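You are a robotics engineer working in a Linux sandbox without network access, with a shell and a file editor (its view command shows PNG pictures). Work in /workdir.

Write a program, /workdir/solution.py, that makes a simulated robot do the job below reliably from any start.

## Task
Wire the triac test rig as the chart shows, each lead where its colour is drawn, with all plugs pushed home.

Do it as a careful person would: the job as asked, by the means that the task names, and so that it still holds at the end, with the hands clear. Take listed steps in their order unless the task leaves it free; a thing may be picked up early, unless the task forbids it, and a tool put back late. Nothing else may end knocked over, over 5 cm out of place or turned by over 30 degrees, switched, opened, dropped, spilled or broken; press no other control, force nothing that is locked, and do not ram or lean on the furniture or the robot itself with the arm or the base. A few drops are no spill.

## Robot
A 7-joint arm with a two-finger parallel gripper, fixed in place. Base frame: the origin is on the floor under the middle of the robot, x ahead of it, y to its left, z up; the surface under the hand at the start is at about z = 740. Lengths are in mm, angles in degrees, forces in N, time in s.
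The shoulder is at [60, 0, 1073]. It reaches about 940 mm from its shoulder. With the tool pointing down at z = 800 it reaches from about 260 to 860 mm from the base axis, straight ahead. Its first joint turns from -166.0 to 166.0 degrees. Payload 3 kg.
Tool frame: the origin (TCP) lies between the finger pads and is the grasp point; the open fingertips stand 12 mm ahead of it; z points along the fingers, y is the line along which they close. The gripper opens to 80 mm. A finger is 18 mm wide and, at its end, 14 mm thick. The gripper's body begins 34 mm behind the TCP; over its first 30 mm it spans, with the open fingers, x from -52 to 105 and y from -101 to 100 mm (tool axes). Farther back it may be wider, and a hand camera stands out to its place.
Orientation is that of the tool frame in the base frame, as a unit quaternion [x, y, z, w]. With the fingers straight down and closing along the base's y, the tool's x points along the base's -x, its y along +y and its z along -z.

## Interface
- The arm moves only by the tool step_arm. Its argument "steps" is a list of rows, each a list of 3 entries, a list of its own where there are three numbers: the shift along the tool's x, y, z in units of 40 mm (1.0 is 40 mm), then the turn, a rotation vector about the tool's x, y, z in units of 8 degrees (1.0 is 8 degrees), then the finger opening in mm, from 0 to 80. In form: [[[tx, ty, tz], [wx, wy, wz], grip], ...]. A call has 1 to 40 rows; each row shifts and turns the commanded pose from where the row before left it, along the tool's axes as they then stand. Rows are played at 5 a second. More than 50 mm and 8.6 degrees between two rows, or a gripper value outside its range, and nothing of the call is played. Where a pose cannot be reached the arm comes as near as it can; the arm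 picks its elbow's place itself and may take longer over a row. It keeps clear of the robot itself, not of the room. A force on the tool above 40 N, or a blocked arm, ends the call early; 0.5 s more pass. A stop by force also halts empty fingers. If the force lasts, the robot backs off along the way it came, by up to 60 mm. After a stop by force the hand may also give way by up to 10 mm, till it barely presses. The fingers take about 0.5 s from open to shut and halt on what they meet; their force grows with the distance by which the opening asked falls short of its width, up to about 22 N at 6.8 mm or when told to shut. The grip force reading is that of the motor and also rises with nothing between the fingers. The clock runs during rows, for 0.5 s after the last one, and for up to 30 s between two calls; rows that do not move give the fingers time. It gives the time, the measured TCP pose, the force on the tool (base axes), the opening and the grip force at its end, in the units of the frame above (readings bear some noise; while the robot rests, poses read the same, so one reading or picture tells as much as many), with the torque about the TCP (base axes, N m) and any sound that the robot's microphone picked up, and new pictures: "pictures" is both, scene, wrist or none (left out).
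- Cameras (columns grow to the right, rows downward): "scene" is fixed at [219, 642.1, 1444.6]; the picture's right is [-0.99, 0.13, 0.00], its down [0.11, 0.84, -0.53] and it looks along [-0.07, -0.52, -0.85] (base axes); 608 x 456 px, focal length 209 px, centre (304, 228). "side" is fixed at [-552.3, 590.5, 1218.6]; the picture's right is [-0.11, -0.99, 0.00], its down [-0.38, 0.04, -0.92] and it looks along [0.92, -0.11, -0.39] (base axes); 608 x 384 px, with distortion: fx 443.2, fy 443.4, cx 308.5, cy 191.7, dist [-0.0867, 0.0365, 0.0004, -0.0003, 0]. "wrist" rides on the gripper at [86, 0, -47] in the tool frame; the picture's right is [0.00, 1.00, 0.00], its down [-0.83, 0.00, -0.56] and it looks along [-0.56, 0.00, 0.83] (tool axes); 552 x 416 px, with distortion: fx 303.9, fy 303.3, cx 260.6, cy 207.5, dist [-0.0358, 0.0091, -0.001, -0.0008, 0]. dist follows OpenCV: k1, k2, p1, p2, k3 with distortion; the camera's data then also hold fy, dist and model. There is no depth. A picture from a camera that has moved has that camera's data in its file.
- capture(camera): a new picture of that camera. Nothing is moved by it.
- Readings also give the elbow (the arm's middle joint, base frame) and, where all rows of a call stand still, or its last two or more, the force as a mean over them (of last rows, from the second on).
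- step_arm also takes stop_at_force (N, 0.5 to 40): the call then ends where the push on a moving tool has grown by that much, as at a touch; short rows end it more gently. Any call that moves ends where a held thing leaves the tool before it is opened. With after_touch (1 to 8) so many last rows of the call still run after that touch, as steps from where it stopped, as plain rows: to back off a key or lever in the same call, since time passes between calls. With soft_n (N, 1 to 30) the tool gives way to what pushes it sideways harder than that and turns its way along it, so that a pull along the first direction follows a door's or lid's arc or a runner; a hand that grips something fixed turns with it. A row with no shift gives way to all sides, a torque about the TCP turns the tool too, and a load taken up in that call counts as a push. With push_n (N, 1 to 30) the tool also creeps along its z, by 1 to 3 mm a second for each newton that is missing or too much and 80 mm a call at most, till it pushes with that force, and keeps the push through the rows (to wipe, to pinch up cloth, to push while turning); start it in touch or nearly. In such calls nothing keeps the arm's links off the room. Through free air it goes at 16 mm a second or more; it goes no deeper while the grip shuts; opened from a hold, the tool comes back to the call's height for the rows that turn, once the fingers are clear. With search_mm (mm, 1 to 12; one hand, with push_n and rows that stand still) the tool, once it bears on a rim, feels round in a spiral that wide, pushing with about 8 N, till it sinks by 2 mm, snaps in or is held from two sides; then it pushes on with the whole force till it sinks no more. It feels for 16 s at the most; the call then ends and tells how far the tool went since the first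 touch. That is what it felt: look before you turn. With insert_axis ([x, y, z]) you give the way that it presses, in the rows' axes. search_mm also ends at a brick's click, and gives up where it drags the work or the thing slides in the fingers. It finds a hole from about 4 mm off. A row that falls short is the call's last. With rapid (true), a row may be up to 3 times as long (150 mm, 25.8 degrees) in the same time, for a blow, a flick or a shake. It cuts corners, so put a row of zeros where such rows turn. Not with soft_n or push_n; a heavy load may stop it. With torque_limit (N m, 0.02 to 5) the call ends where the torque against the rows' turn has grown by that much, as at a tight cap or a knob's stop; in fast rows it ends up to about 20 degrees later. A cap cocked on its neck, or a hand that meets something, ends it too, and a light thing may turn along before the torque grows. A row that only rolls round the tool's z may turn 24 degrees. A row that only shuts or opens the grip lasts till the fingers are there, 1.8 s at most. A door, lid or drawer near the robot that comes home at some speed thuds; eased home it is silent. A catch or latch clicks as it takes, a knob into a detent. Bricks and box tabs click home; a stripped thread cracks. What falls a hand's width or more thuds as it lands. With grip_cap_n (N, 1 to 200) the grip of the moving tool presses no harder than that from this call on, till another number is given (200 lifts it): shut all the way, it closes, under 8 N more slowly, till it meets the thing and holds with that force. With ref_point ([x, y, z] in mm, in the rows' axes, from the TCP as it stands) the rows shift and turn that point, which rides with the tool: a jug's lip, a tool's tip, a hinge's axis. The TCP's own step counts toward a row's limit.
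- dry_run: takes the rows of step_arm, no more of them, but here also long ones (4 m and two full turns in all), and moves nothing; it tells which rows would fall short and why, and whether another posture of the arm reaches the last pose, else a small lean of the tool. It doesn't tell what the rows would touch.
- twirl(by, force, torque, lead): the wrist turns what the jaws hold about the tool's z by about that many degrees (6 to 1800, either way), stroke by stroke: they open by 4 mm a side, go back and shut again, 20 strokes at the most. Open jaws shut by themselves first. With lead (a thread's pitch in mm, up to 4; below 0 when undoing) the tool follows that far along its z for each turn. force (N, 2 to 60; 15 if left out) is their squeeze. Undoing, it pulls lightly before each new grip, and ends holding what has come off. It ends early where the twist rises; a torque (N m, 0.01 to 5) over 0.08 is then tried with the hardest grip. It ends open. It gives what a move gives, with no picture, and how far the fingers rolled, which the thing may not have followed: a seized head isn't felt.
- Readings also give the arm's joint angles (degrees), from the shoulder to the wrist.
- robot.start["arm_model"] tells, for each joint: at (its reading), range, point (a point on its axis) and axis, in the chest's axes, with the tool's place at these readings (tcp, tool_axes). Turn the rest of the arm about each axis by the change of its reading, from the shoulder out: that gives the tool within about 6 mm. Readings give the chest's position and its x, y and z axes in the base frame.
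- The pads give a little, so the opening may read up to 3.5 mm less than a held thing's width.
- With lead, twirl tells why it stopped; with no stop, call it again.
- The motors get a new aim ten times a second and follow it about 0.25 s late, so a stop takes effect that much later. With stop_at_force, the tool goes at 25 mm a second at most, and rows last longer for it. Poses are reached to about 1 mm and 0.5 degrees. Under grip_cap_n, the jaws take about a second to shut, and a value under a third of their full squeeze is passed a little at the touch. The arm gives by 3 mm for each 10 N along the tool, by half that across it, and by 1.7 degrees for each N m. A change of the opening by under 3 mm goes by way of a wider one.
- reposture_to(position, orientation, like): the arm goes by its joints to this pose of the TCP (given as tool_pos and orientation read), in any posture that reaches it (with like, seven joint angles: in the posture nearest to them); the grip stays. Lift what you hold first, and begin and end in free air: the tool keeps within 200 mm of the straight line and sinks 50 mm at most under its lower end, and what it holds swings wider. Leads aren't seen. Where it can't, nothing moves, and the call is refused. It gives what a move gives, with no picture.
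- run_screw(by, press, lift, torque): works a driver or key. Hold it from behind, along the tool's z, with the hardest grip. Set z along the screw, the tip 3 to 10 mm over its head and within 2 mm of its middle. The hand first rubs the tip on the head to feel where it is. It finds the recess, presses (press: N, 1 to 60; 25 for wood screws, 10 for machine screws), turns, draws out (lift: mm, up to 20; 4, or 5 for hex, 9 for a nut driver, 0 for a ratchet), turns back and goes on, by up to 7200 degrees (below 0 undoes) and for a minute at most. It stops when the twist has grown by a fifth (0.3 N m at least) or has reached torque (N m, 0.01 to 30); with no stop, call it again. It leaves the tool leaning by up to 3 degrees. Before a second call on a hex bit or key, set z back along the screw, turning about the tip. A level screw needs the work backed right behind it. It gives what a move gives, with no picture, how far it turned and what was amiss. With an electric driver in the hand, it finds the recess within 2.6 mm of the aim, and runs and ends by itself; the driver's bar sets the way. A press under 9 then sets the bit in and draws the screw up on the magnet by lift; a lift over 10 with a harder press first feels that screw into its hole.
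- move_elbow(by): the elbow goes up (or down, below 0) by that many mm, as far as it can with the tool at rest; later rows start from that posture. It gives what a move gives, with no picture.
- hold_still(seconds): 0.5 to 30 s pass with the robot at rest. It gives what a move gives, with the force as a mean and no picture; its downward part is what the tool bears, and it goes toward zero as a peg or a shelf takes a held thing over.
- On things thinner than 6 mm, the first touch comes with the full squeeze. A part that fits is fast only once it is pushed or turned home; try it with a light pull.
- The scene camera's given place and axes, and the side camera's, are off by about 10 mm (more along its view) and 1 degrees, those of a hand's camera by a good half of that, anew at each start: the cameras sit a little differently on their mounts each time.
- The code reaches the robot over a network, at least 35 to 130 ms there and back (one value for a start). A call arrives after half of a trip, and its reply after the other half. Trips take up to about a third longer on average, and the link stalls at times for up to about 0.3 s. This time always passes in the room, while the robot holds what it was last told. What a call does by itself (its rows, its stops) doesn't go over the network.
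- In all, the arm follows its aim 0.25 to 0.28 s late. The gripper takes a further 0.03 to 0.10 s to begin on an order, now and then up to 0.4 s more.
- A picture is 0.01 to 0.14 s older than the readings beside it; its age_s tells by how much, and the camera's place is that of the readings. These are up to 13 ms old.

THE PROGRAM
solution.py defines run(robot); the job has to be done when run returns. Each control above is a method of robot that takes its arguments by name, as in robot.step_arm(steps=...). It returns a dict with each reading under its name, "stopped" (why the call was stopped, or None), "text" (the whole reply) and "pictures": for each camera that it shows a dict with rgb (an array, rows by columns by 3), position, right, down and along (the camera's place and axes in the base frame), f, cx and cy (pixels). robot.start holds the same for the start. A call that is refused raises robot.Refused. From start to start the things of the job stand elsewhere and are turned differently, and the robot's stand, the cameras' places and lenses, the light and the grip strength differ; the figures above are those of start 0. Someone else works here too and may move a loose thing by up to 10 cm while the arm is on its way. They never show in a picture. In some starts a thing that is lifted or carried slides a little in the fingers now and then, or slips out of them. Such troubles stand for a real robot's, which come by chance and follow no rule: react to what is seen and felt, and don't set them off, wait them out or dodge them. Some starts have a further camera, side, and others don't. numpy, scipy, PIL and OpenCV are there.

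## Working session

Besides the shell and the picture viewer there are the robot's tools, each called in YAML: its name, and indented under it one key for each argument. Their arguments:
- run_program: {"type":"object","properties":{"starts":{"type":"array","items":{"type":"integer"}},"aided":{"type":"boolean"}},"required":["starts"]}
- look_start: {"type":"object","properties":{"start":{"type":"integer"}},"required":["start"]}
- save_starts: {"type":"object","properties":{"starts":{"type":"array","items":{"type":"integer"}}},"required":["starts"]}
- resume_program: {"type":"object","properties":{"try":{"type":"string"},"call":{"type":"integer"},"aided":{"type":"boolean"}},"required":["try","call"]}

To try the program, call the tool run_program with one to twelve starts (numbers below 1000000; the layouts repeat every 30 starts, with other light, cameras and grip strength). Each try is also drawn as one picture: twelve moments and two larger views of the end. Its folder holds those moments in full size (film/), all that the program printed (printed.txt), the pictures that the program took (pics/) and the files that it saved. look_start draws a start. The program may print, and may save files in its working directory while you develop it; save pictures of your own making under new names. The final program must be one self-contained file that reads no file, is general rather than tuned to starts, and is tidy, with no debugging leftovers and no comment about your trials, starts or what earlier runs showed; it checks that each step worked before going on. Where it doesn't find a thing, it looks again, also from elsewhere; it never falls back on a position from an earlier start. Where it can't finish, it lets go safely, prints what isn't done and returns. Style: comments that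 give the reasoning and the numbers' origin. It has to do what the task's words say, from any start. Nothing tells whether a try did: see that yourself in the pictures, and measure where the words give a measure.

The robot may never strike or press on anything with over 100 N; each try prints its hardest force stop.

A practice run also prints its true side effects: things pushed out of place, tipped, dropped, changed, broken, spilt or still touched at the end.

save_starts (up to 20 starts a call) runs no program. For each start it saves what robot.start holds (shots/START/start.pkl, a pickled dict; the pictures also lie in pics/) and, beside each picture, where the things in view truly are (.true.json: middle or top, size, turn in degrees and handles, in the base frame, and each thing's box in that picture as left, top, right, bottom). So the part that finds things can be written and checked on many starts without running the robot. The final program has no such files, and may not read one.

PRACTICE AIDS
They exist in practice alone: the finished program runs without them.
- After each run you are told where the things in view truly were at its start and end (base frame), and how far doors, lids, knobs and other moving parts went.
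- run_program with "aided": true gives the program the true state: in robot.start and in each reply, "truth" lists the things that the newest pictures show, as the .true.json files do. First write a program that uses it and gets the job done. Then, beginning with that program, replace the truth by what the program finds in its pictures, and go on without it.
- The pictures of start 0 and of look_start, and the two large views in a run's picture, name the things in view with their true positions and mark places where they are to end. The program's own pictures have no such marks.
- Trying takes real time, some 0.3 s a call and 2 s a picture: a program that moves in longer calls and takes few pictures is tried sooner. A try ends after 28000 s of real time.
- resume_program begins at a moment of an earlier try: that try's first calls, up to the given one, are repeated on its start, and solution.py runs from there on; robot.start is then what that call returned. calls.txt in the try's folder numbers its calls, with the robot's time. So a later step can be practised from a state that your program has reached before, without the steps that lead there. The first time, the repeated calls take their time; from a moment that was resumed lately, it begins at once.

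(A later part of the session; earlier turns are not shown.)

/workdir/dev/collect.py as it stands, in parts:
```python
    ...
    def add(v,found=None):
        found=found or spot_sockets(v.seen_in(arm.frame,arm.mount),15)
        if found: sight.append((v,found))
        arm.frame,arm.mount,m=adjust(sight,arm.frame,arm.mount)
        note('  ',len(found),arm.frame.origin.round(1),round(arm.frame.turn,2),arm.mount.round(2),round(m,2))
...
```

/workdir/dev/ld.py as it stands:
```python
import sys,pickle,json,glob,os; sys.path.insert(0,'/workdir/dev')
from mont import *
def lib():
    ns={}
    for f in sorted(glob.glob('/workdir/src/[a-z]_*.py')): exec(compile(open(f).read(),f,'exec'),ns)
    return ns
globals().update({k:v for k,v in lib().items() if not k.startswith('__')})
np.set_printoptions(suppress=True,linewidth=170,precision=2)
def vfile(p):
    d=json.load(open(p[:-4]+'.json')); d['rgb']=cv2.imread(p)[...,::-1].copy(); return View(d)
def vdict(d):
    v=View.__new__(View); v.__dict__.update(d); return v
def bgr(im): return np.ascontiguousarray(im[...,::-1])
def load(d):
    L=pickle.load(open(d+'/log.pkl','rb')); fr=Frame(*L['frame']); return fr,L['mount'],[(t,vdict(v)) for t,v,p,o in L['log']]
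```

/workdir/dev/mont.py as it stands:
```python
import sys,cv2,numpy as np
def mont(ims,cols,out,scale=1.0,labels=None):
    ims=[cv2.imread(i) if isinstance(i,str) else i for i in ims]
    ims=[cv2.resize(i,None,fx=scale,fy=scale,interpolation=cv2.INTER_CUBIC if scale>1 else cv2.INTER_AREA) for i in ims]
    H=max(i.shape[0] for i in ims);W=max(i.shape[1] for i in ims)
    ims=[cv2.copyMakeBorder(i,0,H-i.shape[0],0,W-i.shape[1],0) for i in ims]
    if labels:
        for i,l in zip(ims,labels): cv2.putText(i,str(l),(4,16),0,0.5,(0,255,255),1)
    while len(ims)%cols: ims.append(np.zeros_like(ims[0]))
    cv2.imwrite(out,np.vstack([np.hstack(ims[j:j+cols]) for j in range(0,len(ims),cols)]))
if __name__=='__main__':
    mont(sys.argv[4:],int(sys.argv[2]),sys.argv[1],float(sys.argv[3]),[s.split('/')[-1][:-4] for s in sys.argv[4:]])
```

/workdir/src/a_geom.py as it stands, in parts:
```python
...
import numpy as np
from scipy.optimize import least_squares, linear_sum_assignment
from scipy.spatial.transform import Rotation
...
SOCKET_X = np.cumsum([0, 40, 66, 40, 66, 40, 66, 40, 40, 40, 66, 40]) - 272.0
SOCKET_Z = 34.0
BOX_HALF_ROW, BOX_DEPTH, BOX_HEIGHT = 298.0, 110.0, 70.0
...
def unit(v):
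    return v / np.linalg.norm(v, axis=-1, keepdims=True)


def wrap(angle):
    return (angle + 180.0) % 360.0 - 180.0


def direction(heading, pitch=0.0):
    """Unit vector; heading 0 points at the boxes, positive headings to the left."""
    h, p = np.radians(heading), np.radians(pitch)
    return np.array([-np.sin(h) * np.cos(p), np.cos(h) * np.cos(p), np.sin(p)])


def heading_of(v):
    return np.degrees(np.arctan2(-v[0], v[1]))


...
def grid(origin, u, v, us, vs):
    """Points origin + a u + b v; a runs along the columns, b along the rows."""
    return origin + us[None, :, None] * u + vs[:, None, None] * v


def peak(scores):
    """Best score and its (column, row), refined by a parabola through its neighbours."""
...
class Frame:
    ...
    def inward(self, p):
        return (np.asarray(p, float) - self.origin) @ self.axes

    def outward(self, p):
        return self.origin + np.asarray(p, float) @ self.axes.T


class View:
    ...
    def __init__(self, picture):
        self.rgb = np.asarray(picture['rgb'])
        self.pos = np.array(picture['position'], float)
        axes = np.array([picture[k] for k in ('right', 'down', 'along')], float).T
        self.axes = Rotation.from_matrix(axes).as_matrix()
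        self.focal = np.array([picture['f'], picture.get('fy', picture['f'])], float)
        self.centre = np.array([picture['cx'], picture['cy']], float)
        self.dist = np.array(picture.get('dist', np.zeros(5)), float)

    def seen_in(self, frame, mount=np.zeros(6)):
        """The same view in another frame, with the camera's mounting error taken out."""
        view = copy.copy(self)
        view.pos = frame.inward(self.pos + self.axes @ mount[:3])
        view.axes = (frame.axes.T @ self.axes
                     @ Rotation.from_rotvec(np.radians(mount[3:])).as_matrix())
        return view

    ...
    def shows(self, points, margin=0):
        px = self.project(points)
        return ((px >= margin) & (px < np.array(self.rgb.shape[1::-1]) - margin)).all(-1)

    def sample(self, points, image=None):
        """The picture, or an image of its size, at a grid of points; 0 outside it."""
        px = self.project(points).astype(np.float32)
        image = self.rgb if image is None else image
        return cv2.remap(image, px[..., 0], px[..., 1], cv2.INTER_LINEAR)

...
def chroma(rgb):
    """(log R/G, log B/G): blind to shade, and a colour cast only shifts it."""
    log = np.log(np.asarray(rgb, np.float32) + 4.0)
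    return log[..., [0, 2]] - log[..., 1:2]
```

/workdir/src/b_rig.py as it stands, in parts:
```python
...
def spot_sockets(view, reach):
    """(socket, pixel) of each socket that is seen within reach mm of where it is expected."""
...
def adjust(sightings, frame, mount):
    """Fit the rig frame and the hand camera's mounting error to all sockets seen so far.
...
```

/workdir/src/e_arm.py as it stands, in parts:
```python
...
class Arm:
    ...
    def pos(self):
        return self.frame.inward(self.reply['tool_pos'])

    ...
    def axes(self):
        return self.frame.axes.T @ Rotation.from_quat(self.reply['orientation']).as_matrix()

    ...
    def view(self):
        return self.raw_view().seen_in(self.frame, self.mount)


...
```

View /workdir/v/m.png

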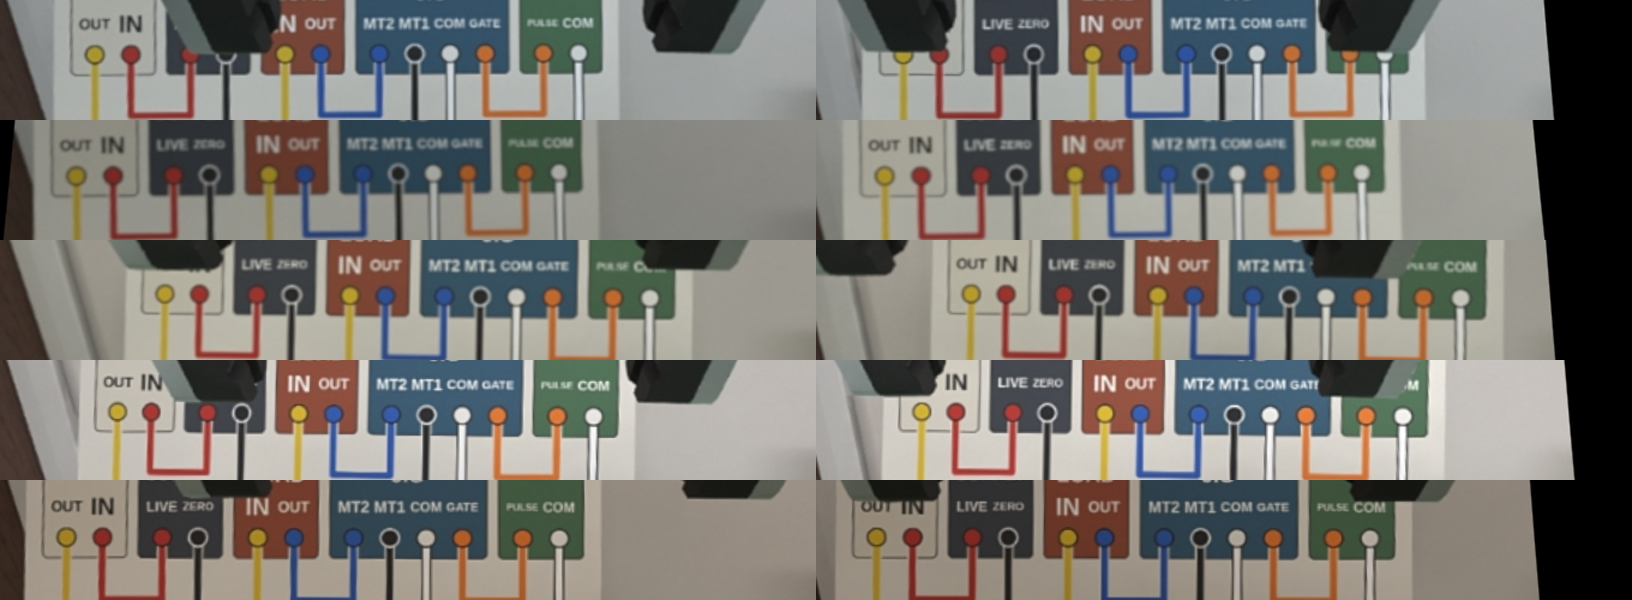

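```bash
cd /workdir; sed -i 's/^SOCKET_Z = 34.0/SOCKET_Z = 35.0/' src/a_geom.py; sed -i "s/self.centre = np.array(\[picture\['cx'\], picture\['cy'\]\], float)/self.centre = np.array([picture['cx'], picture['cy']]) - 0.5   # to pixel middles/" src/a_geom.py; cat > dev/t8.py <<'EOF'
from ld import *
ims=[]
for d in sorted(glob.glob('/workdir/runs/008*'))+['/workdir/runs/007_start23']:
    fr,mount,log=load(d); st=d.split('start')[1]
    T={}
    for c in ['scene','side','wrist']:
        for t in json.load(open(f'/workdir/shots/{st}/pics/000_{c}.true.json'))['things']:
            if 'plug' in t['name']: T[tuple(t['centre'])]=t
    for t,v in log:
        if t in('survey','close'):
            w=v.seen_in(fr,mount); ims.append(bgr(v.rgb))
            bench=np.median(w.sample(grid(np.zeros(3),X,Y,w.pos[0]+np.arange(-100,100,2.),np.arange(-150,-30,2.))).reshape(-1,3),0)
            s=f'{st} {t} bench {bench} {chroma(bench)} '
            seen=set()
            for c,q in T.items():
                p=fr.inward(c); dd=direction(q['yaw']-fr.turn)
                if w.shows(p,30) and q['name'] not in seen:
                    seen.add(q['name'])
                    col=np.median(w.sample(grid(p,dd,np.cross(dd,Z),np.arange(-14,6,1.),np.arange(-3,4,1.))).reshape(-1,3),0)
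                    s+=f"{q['name'][:3]} {chroma(col)-chroma(bench)} {np.log((col[1]+4)/(bench[1]+4)):.1f} "
            if t=='survey' or st in '45': print(s)
mont([ims[i] for i in (0,1,4,5,8,10,12,16,17,20,21,23)],4,'/workdir/v/m.png',.8)
EOF
cd dev; python3 t8.py
```

```text
4 survey bench [71. 99. 88.] [-0.32 -0.11] red [1.23 0.09] -0.6 yel [ 0.45 -1.12] 0.2 blu [-0.22  0.75] -0.4 whi [0.28 0.11] 0.4 
4 survey bench [ 74. 104.  93.] [-0.33 -0.11] yel [ 0.45 -1.13] 0.2 bla [0.25 0.18] -1.0 whi [0.29 0.11] 0.4 
4 close bench [67. 93. 82.] [-0.31 -0.12] yel [ 0.43 -1.27] 0.1 bla [0.23 0.17] -0.9 
4 close bench [63. 89. 75.] [-0.33 -0.16] red [1.41 0.06] -1.0 yel [ 0.47 -1.08] 0.4 bla [0.23 0.16] -1.1 whi [0.3  0.16] 0.5 
4 close bench [56. 77. 67.] [-0.3  -0.13] red [1.31 0.07] -0.8 blu [-0.28  0.78] -0.4 whi [0.23 0.09] 0.3 
5 survey bench [69. 96. 81.] [-0.31 -0.16] red [1.29 0.07] -0.7 yel [ 0.47 -1.06] 0.3 blu [-0.18  0.75] -0.3 whi [0.3  0.13] 0.5 
5 survey bench [ 75. 103.  87.] [-0.3  -0.16] yel [ 0.45 -1.01] 0.3 bla [0.24 0.16] -0.9 whi [0.29 0.12] 0.5 
5 close bench [61. 80. 67.] [-0.26 -0.17] yel [ 0.42 -1.26] 0.2 bla [0.21 0.17] -1.3 
5 close bench [60. 82. 67.] [-0.3  -0.19] yel [ 0.48 -1.08] 0.1 whi [0.29 0.15] 0.4 
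5 close bench [59. 81. 69.] [-0.3  -0.15] red [1.34 0.08] -0.6 blu [-0.31  0.79] -0.6 
6 survey bench [ 80. 109.  90.] [-0.3  -0.18] red [1.35 0.06] -0.8 yel [ 0.46 -1.22] 0.1 blu [-0.24  0.78] -0.5 whi [0.29 0.13] 0.4 
6 survey bench [ 84. 112.  92.] [-0.28 -0.19] red [1.32 0.07] -0.8 yel [ 0.43 -1.06] 0.3 bla [0.26 0.19] -0.9 whi [0.28 0.13] 0.5 
8 survey bench [ 96. 127. 110.] [-0.27 -0.14] red [1.33 0.05] -0.7 yel [ 0.44 -1.06] 0.3 blu [-0.19  0.73] -0.3 whi [0.29 0.12] 0.5 
8 survey bench [100. 133. 115.] [-0.28 -0.14] yel [ 0.44 -1.1 ] 0.2 bla [0.26 0.2 ] -0.9 whi [0.28 0.12] 0.5 
23 survey bench [71. 90. 73.] [-0.23 -0.2 ] red [1.41 0.03] -0.9 yel [ 0.44 -1.23] 0.3 blu [-0.17  0.75] -0.3 whi [0.28 0.12] 0.5 
23 survey bench [ 80. 104.  84.] [-0.25 -0.2 ] yel [ 0.46 -0.94] 0.3 bla [0.27 0.18] -0.8 whi [0.3  0.14] 0.5 
```

View /workdir/v/m.png

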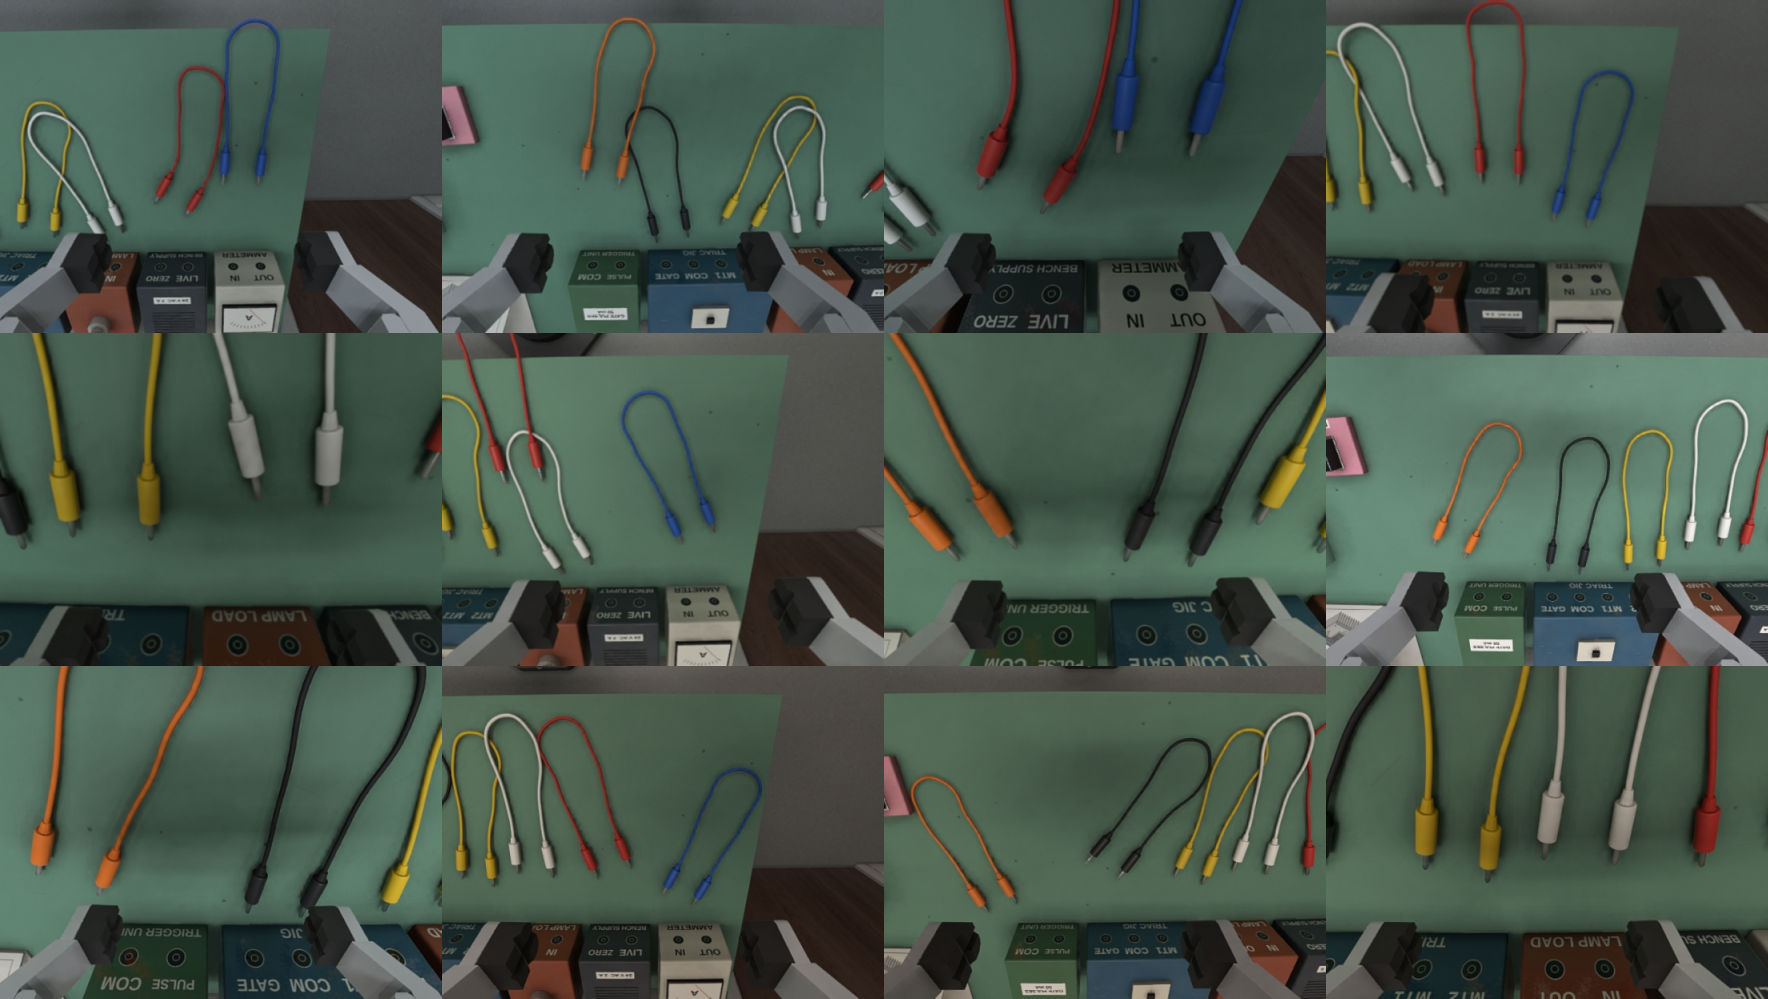

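```bash
cd /workdir; cat > src/c_see.py <<'EOF'


# ------------------------------------------------------------------------------ seeing colours

# (log R/G, log B/G) of the leads, less that of the bench's green, which takes out the camera's
# colour cast. White and black are the same grey and are told apart by their brightness.
LEADS = {'red': (1.32, 0.06), 'orange': (1.02, -0.66), 'yellow': (0.45, -1.10),
         'blue': (-0.22, 0.76), 'white': (0.27, 0.14), 'black': (0.27, 0.14)}
BENCH_CHROMA = np.array([-0.29, -0.16])
BENCH_LEFT, BENCH_FRONT = -335.0, -288.0        # the bench's edges in the rig frame
FINGER_HALF, FINGER_THICK, FINGER_TIP = 9.0, 14.0, 12.0     # from the task's text


def ramp(value, low, high):
    return np.clip((value - low) / (high - low), 0.0, 1.0)


def mix_of(colour):
    """Shares of R, G and B, in which a blend of two colours lies on the line between them."""
    rgb = np.exp(np.insert(colour, 1, 0.0, axis=-1)) * [0.75, 1.0, 0.85]
    return rgb / rgb.sum(-1, keepdims=True)


class Sight:
    """A hand-camera picture in the rig frame, sorted into bench and the leads' colours.

    share[colour] is how much of each pixel has that colour, thing how much is not bench, and
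    valid is false where the fingers or the boxes are in the way."""

    def __init__(self, view, tool_pos, tool_frame, opening):
        self.view, self.tool_pos, self.tool_frame = view, tool_pos, tool_frame
        rows, columns = np.indices(view.rgb.shape[:2])
        lens = np.array([[view.focal[0], 0, view.centre[0]], [0, view.focal[1], view.centre[1]],
                         [0, 0, 1]])
        flat = cv2.undistortPoints(np.stack([columns, rows], -1).reshape(-1, 1, 2).astype(float),
                                   lens, view.dist).reshape(rows.shape + (2,))
        self.rays = unit(np.dstack([flat, np.ones(rows.shape)])) @ view.axes.T
        landing = view.pos - self.rays * (view.pos[2] / np.minimum(self.rays[..., 2:], -1e-3))
        self.fingers = self.finger_mask(opening)
        self.valid = ~self.fingers & (landing[..., 1] < -1.0)
        on_bench = self.valid & (landing[..., 0] > BENCH_LEFT) & (landing[..., 1] > BENCH_FRONT)
        self.sort_colours(on_bench)

    def finger_mask(self, opening):
        eye, rays = (self.view.pos - self.tool_pos) @ self.tool_frame, self.rays @ self.tool_frame
        hidden = np.zeros(rays.shape[:2], bool)
        for x in (-FINGER_HALF - 3, 0.0, FINGER_HALF + 3):
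            at = eye + rays * ((x - eye[0]) / np.minimum(rays[..., :1], -1e-3))
            hidden |= (at[..., 2] < FINGER_TIP + 2) & (np.abs(at[..., 1]) > opening / 2 - 1.5)
        return hidden

    def sort_colours(self, on_bench):
        rgb = cv2.GaussianBlur(self.view.rgb.astype(np.float32), (0, 0), 0.6)
        colour, light = chroma(rgb), np.log(rgb[..., 1] + 4.0)
        green = on_bench & (np.abs(colour - BENCH_CHROMA).max(-1) < 0.2)
        bench = np.median(colour[green], 0) if green.sum() > 2000 else BENCH_CHROMA
        green = (on_bench & (np.abs(colour - bench).max(-1) < 0.08)).astype(np.float32) + 1e-4
        # The hand shades the bench, so brightness is measured against the bench nearby.
        light = light - cv2.blur(light * green, (91, 91)) / cv2.blur(green, (91, 91))
        offset = mix_of(colour - bench) - mix_of(np.zeros(2))
        blend, miss = {}, {}
        for name, lead in LEADS.items():
            line = mix_of(np.array(lead)) - mix_of(np.zeros(2))
            blend[name] = offset @ line / (line @ line)
            miss[name] = np.linalg.norm(offset - np.clip(blend[name], 0, 1.5)[..., None] * line, axis=-1)
        hues = [name for name in LEADS if name not in ('white', 'black')]
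        nearest = np.min([miss[name] for name in hues], 0)
        self.share = {name: (ramp(blend[name], 0.25, 0.65) * (miss[name] <= nearest)
                             ).astype(np.float32) for name in hues}
        tinted = np.max(list(self.share.values()), 0)
        # A blurred edge of red or orange on green looks grey too.
        grey = (ramp(blend['white'], 0.35, 0.75) * (1 - ramp(miss['white'], 0.04, 0.07))
                * (1 - cv2.dilate(tinted, np.ones((3, 3)))))
        self.share['white'] = (grey * ramp(light, -0.45, -0.15)).astype(np.float32)
        self.share['black'] = (grey * ramp(-light, 0.35, 0.6)).astype(np.float32)
        self.thing = np.maximum(tinted, grey).astype(np.float32)

    def at(self, points, image):
        """An image of this picture at a grid of points; 0 where they are not seen."""
        return self.view.sample(points, image * self.valid)

    def covers(self, points):
        return self.at(points, np.float32(1.0)) > 0.99


def read_chart(view):
    """The lead's colour for each socket, or None if the chart is not clearly read.

    The chart leans behind the boxes and shows the sockets as a row of dots, spaced like the real
    ones at three quarters of the size. From each dot a line of the lead's colour runs down over
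    plain paper."""
    xs, ups = np.arange(-350.0, 400.0), np.arange(-80.0, 30.0)
    sheet = grid(np.array([0.0, 197.0, 224.0]), X, direction(0, 68.7), xs, ups)
    image = view.sample(sheet).astype(np.float32)
    best = (0.0, None)
    for slope, row in itertools.product((-0.03, 0.0, 0.03), range(20, len(ups) - 20, 3)):
        band = cv2.warpAffine(image, np.array([[1, 0, 0], [slope, 1, row - 6 - slope * len(xs) / 2]]),
                              (len(xs), 12), flags=cv2.INTER_LINEAR | cv2.WARP_INVERSE_MAP)
        line = np.log(band.mean(0) + 4.0)
        # The paper is the middle value of the 25 mm around; the lines are 6 mm wide.
        ink = line - median_filter(line, (25, 1))
        strength = np.convolve(np.minimum(np.abs(ink).max(-1), 0.4), np.ones(7) / 7, 'same')
        for scale in np.arange(0.69, 0.81, 0.004):
            dots = np.round(SOCKET_X * scale).astype(int)
            middles = np.arange(20 - dots[0], len(xs) - 20 - dots[-1])[:, None] + dots
            score = (strength[middles] - np.maximum(strength[middles - 12], strength[middles + 12]))
            if score.mean(1).max() > best[0]:
                best = (score.mean(1).max(), ink[middles[score.mean(1).argmax()]])
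    if best[0] < 0.2:
        return None
    # Log R, G, B of the printed lines against the paper.
    printed = {'red': (-0.1, -1.1, -1.1), 'orange': (0.05, -0.5, -1.1), 'yellow': (0.0, -0.2, -1.1),
               'blue': (-1.1, -0.75, -0.1), 'white': (0.0, 0.0, 0.0), 'black': (-1.3, -1.3, -1.3)}
    names = 2 * list(printed)
    cost = np.linalg.norm(best[1][:, None] - [printed[name] for name in names], axis=-1)
    _, chosen = linear_sum_assignment(cost)
    wiring = [names[i] for i in chosen]
    read_chart.debug = best
    return wiring if wiring == [names[i] for i in cost.argmin(1)] else None


# -------------------------------------------------------------------------------- seeing plugs

# A plug's parts as (from, to, radius) along its axis from the middle of its barrel.
BARREL, SLEEVE, PIN, TAIL = (-15.0, 15.0, 6.0), (-24.0, -15.0, 3.0), (15.0, 32.0, 2.0), (-36.0, -24.0, 2.0)


class Plug:
    """A plug of some colour: the middle of its barrel, and the axis toward its pin."""

    def __init__(self, colour, centre, axis, fit=0.0):
        self.colour, self.centre, self.axis, self.fit = colour, centre, axis, fit

    @property
    def heading(self):
        return heading_of(self.axis)

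    @property
    def pitch(self):
        return np.degrees(np.arcsin(self.axis[2]))

    def point(self, along):
        return self.centre + along * self.axis

    def miss(self, eye, rays, part):
        """By how many mm the rays from eye pass outside a part; below 0 where they hit it."""
        start, end, radius = part
        offset = eye - self.centre
        slope = rays @ self.axis
        across = rays - slope[..., None] * self.axis
        sine = np.maximum(np.linalg.norm(across, axis=-1), 1e-3)
        nearest = -(across @ offset) / sine ** 2
        aside = np.abs(np.cross(self.axis, across) @ offset) / sine
        beyond = np.abs(offset @ self.axis + nearest * slope - (start + end) / 2) - (end - start) / 2
        chord = np.sqrt(np.maximum(radius ** 2 - aside ** 2, 0.0))
        return np.maximum(aside - radius, beyond * sine - np.abs(slope) * chord)


def fit_plug(sights, plug, pose, spread, masks=None):
    """Fit a plug's outline to its colour in the pictures.

    pose(p) is the plug for the numbers p, which are about 0 give or take spread. The result's
    fit is the share of its barrel that shows the colour, less that of the rim around it."""
    data = []
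    for i, sight in enumerate(sights):
        own = sight.share[plug.colour]
        near = np.minimum(plug.miss(sight.view.pos, sight.rays, BARREL),
                          plug.miss(sight.view.pos, sight.rays, SLEEVE)) < 7.0
        # Another lead may lie over the plug, so its pixels tell nothing.
        others = np.max([s for name, s in sight.share.items() if name != plug.colour], 0)
        use = near & (sight.valid if masks is None else masks[i]) & (others < 0.5)
        stride = 1 + use.sum() // 2500
        pixel = np.linalg.norm(plug.centre - sight.view.pos) / sight.view.focal[0]
        data.append((sight.view.pos, sight.rays[use][::stride], own[use][::stride], pixel))

    def misfit(p, blur):
        model, errors = pose(p), []
        for eye, rays, own, pixel in data:
            def cover(*parts):
                miss = np.min([model.miss(eye, rays, part) for part in parts], 0)
                return ramp(-miss, -blur * pixel, blur * pixel)
            # Barrel and sleeve must show the colour; pin and cable may.
            must = cover(BARREL, SLEEVE)
            errors.append(own - np.clip(own, must, np.maximum(must, cover(PIN, TAIL))))
        return np.concatenate(errors + [p / spread])

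    p = np.zeros(len(spread))
    for blur in (4.0, 1.3):
        p = least_squares(misfit, p, args=(blur,), x_scale=spread, diff_step=None, max_nfev=15,
                          ftol=1e-3).x
    model = pose(p)
    inner, rim = [np.zeros(1)], [np.zeros(1)]
    for eye, rays, own, _ in data:
        miss = model.miss(eye, rays, BARREL)
        inner.append(own[miss < -0.5])
        rim.append(own[(miss > 1.5) & (miss < 4.0)])
    model.fit = np.concatenate(inner).mean() - np.concatenate(rim).mean()
    return model


def fit_lying(sights, plug):
    """Refine a plug on the bench. Its height and pitch are free where two pictures tell them."""
    def pose(p):
        return Plug(plug.colour, plug.centre + p[:3], direction(plug.heading + p[3], plug.pitch + p[4]))
    free = 1.0 if len(sights) > 1 else 0.01
    return fit_plug(sights, plug, pose, np.array([5.0, 5.0, 2.0 * free, 10.0, 4.0 * free]))


def plug_pattern(heading):
    """Weights, at 1 mm a cell, that respond to a barrel with its sleeve and cable behind it."""
    x, y = np.meshgrid(np.arange(-42, 43), np.arange(-42, 43))
    ahead = direction(heading)
    along, aside = x * ahead[0] + y * ahead[1], np.abs(x * ahead[1] - y * ahead[0])
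    zones = [(1.0, (np.abs(along) < 14) & (aside < 5)),
             (-0.7, (np.abs(along) < 14) & (aside > 9.5) & (aside < 13)),
             (-0.3, (np.abs(along) > 20) & (np.abs(along) < 26) & (aside > 4) & (aside < 7)),
             (0.2, (along < -18) & (along > -25) & (aside < 3)),
             (-0.2, (along > 18) & (along < 25) & (aside < 3)),
             (0.3, (along < -32) & (along > -41) & (aside < 6)),
             (-0.15, (along > 33) & (along < 41) & (aside < 6))]
    return sum(weight * zone / zone.sum() for weight, zone in zones).astype(np.float32)


PLUG_PATTERNS = {heading: plug_pattern(heading) for heading in range(-180, 180, 8)}


def find_plugs(sight, colour):
    """The plugs of a colour that lie on the bench in a picture."""
    xs, ys = np.arange(-420.0, 480.0), np.arange(-350.0, 45.0)
    plan = sight.at(grid(Z * BARREL[2], X, Y, xs, ys), sight.share[colour])
    # Only barrels are thick: a cable fills less than half of a 9 mm square.
    thick = cv2.blur(plan, (9, 9))
    plugs = []
    for _ in range(6):
        row, column = np.unravel_index(thick.argmax(), thick.shape)
        if thick[row, column] < 0.7:
            break
        patch = cv2.getRectSubPix(plan, (117, 117), (float(column), float(row)))
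        score, place, heading = max(
            (peak(cv2.matchTemplate(patch, pattern, cv2.TM_CCORR)) + (heading,)
             for heading, pattern in PLUG_PATTERNS.items()), key=lambda found: found[0])
        centre = np.array([xs[column] + place[0] - 16, ys[row] + place[1] - 16, BARREL[2]])
        cv2.circle(thick, (int(column), int(row)), 6, 0, -1)
        if score > 0.6:
            plug = fit_lying([sight], Plug(colour, centre, direction(heading)))
            ends = [np.round(plug.point(s)[:2] - [xs[0], ys[0]]).astype(int).tolist() for s in (-16, 16)]
            cv2.line(thick, *ends, 0, 13)
            whole = sight.covers(np.array([[plug.point(-20), plug.point(16)]])).all()
            if plug.fit > 0.6 and whole:
                plug.score = score
                plugs.append(plug)
    return plugs
EOF
sed -i 's/^from scipy.optimize import/from scipy.ndimage import median_filter\nfrom scipy.optimize import/' src/a_geom.py
cat >> dev/ld.py <<'EOF'
PAL={'red':(0,0,255),'orange':(0,140,255),'yellow':(0,255,255),'blue':(255,80,0),'white':(255,255,255),'black':(255,0,255)}
def paint(s):
    im=np.zeros(s.view.rgb.shape,np.float32)+s.thing[...,None]*70
    for n,c in PAL.items(): im=im*(1-s.share[n][...,None])+s.share[n][...,None]*np.array(c)
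    im[~s.valid]=im[~s.valid]*.4+(0,50,0)
    return im.astype(np.uint8)
def outline(im,s,p,col=(0,255,0),k=1):
    m=np.min([p.miss(s.view.pos,s.rays,q) for q in (BARREL,SLEEVE,PIN)],0).astype(np.float32)
    if k>1: m=cv2.resize(m,None,fx=k,fy=k,interpolation=cv2.INTER_LINEAR)
    cs,_=cv2.findContours((m<0).astype(np.uint8),cv2.RETR_LIST,cv2.CHAIN_APPROX_NONE); cv2.drawContours(im,cs,-1,col,1); return im
def truth(st):
    T={}
    for c in ['scene','side','wrist']:
        for t in json.load(open(f'/workdir/shots/{int(st)%30}/pics/000_{c}.true.json'))['things']:
            if 'plug' in t['name']: T[tuple(t['centre'])]=t
    return T
EOF
cat > dev/t9.py <<'EOF'
from ld import *
import time
ims=[];E=[]
for d in sorted(glob.glob('/workdir/runs/008*'))+['/workdir/runs/007_start23']:
    L=pickle.load(open(d+'/log.pkl','rb')); fr,mount,log=load(d); st=d.split('start')[1]; T=truth(st)
    for t,v in log: v.centre=v.centre-.5
    S=[(v,spot_sockets(v.seen_in(fr,mount),4)) for t,v in log]; S=[s for s in S if s[1]]
    fr,mount,e=adjust(S,fr,mount); print(st,fr.origin,e)
    for (t,v),(_,_,p,o) in zip(log,L['log']):
        w=v.seen_in(fr,mount)
        if t=='chart':
            t0=time.time(); r=read_chart(w); print(r and ' '.join(x[:3] for x in r),round(read_chart.debug[0],2),round(time.time()-t0,1))
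            E.append(read_chart.debug[1])
        if t in('survey','close'):
            t0=time.time()
            s=Sight(w,fr.inward(p),fr.axes.T@Rotation.from_quat(o).as_matrix(),80); im=paint(s); out=''
            t1=time.time()
            for c in LEADS:
                for q in find_plugs(s,c):
                    outline(im,s,q)
                    mid=fr.outward(q.point(4)); k=min(T,key=lambda k:np.linalg.norm(mid-k))
                    e=(q.point(4)-fr.inward(k)); out+=f' {c[:3]} {q.score:.2f} {q.fit:.2f}'
                    if c!='orange': out+=f' ({e@q.axis:.1f},{e@np.cross(Z,q.axis):.1f},{wrap(q.heading-T[k]["yaw"]+fr.turn):.0f})'
            ims.append(im)
            if st in('4','5'): print(t,round(t1-t0,1),round(time.time()-t1,1),out)
print(np.median(E,0).T)
mont([ims[i] for i in (0,1,4,5,8,10,12,16,17,20,21,23)],4,'/workdir/v/m.png',.8)
EOF
cd dev; python3 t9.py
```

```text
4 [811.05  84.65 739.9 ] 0.11904924713346077
yel red red bla yel blu blu bla whi ora ora whi 0.34 0.3
yel red red bla yel blu blu bla whi ora ora whi 0.34 0.3
survey 0.3 2.9  red 1.28 0.92 (1.2,0.5,-0) red 1.29 0.92 (1.1,0.2,0) blu 1.30 0.90 (0.2,-0.0,-0) blu 1.29 0.92 (1.1,0.1,-0)
survey 0.3 4.3  ora 1.30 0.92 ora 1.31 0.90 ora 1.00 0.90 yel 1.31 0.92 (0.6,0.7,-0) yel 1.06 0.91 (-0.1,0.7,-0) bla 0.89 0.62 (2.8,-0.2,1) bla 0.90 0.60 (2.9,-0.6,-0)
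close 0.3 3.3  ora 1.31 0.91 ora 1.31 0.91 ora 1.00 0.91 yel 1.10 0.89 (-0.5,1.4,-0) bla 1.16 0.78 (2.7,0.7,2) bla 1.15 0.77 (3.0,-0.5,-0)
close 0.3 4.5  red 1.16 0.92 (0.5,1.7,1) red 1.06 0.91 (0.5,1.6,1) red 1.16 0.92 (0.5,1.7,1) red 1.16 0.92 (0.5,1.7,1) red 1.16 0.92 (0.5,1.7,1) yel 1.26 0.92 (0.8,-0.3,-1) yel 1.25 0.92 (1.2,0.4,-1) yel 0.98 0.91 (-0.5,-0.3,-1) yel 0.97 0.91 (0.1,0.4,-1) whi 1.22 0.90 (1.5,-0.2,0) whi 1.24 0.91 (2.0,-1.3,-0) whi 1.00 0.90 (7.7,0.2,-180) whi 0.98 0.86 (10.4,1.3,180)
close 0.3 2.8  red 1.28 0.91 (1.7,0.2,-0) red 1.28 0.92 (1.5,0.0,0) blu 1.30 0.92 (0.4,-0.1,-0) blu 1.31 0.92 (1.0,0.2,-0) whi 1.07 0.69 (33.1,67.9,16) whi 1.07 0.69 (33.1,67.9,16) whi 1.07 0.69 (33.1,67.9,16) whi 1.07 0.69 (33.1,67.9,16)
5 [442.4  634.19 740.23] 0.0722813313279147
yel red red bla yel blu blu bla whi ora ora whi 0.3 0.3
None 0.3 0.3
survey 0.3 6.0  red 1.29 0.91 (0.7,0.4,-1) red 1.29 0.90 (1.1,1.1,-0) yel 1.28 0.92 (1.0,-0.4,-1) yel 1.27 0.88 (2.2,0.2,-1) yel 1.01 0.89 (-0.3,-0.3,-1) yel 1.04 0.84 (8.2,-0.2,178) blu 1.30 0.92 (1.4,0.8,-1) blu 1.31 0.92 (1.0,1.2,-0) blu 1.00 0.91 (0.2,1.2,-0) blu 0.97 0.90 (0.5,0.8,-1) bla 1.19 0.72 (-14.4,157.7,92) bla 1.11 0.63 (49.7,-158.4,-87) bla 1.11 0.63 (49.7,-158.4,-87)
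survey 0.3 4.6  ora 1.30 0.92 ora 1.29 0.91 yel 1.32 0.91 (1.4,1.5,0) yel 1.33 0.91 (1.0,1.3,0) yel 1.02 0.90 (-0.2,1.3,1) yel 1.03 0.91 (0.6,1.5,0) whi 1.20 0.87 (2.0,0.9,-0) bla 0.97 0.69 (3.8,0.9,1) bla 0.96 0.65 (2.8,2.0,1)
close 0.3 3.4  ora 1.28 0.91 ora 1.29 0.91 ora 1.01 0.91 yel 1.09 0.91 (1.2,2.3,1) yel 1.09 0.91 (1.2,2.3,1) yel 1.09 0.91 (1.2,2.3,1) yel 1.09 0.91 (1.2,2.3,1) yel 1.09 0.91 (1.2,2.3,1) yel 1.09 0.91 (1.2,2.3,1) bla 1.22 0.86 (2.6,1.4,1) bla 1.24 0.78 (2.6,3.5,4)
close 0.3 2.3  yel 1.28 0.91 (1.6,0.5,-0) yel 1.29 0.91 (1.1,0.6,-0) yel 1.01 0.91 (7.3,-0.6,180) whi 1.19 0.89 (1.4,0.1,-0) whi 1.19 0.88 (2.1,0.7,0) whi 1.02 0.88 (6.5,-0.7,-180)
close 0.3 1.6  red 1.27 0.92 (0.6,0.0,-0) red 1.29 0.90 (0.8,0.9,-0) blu 1.29 0.91 (1.3,0.9,-1) blu 1.31 0.92 (0.8,1.5,-0) blu 0.99 0.90 (0.4,1.5,-0)
6 [608.74 184.37 739.88] 0.10769372757004447
None 0.31 0.3
None 0.32 0.3
8 [265.41 598.23 740.01] 0.10970888794795997
None 0.32 0.3
None 0.32 0.3
23 [371.1  631.66 739.43] 0.08848244225458757
None 0.34 0.3
yel red red bla yel blu blu bla whi ora ora whi 0.35 0.3
[[-0.03 -0.25 -0.26 -1.34 -0.04 -1.17 -1.13 -1.28  0.15 -0.03 -0.01  0.09]
 [-0.14 -1.12 -1.16 -1.34 -0.16 -0.75 -0.77 -1.27  0.16 -0.52 -0.38  0.08]
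 [-0.8  -1.18 -1.22 -1.32 -0.94 -0.2  -0.23 -1.28  0.19 -1.01 -0.7   0.13]]
```

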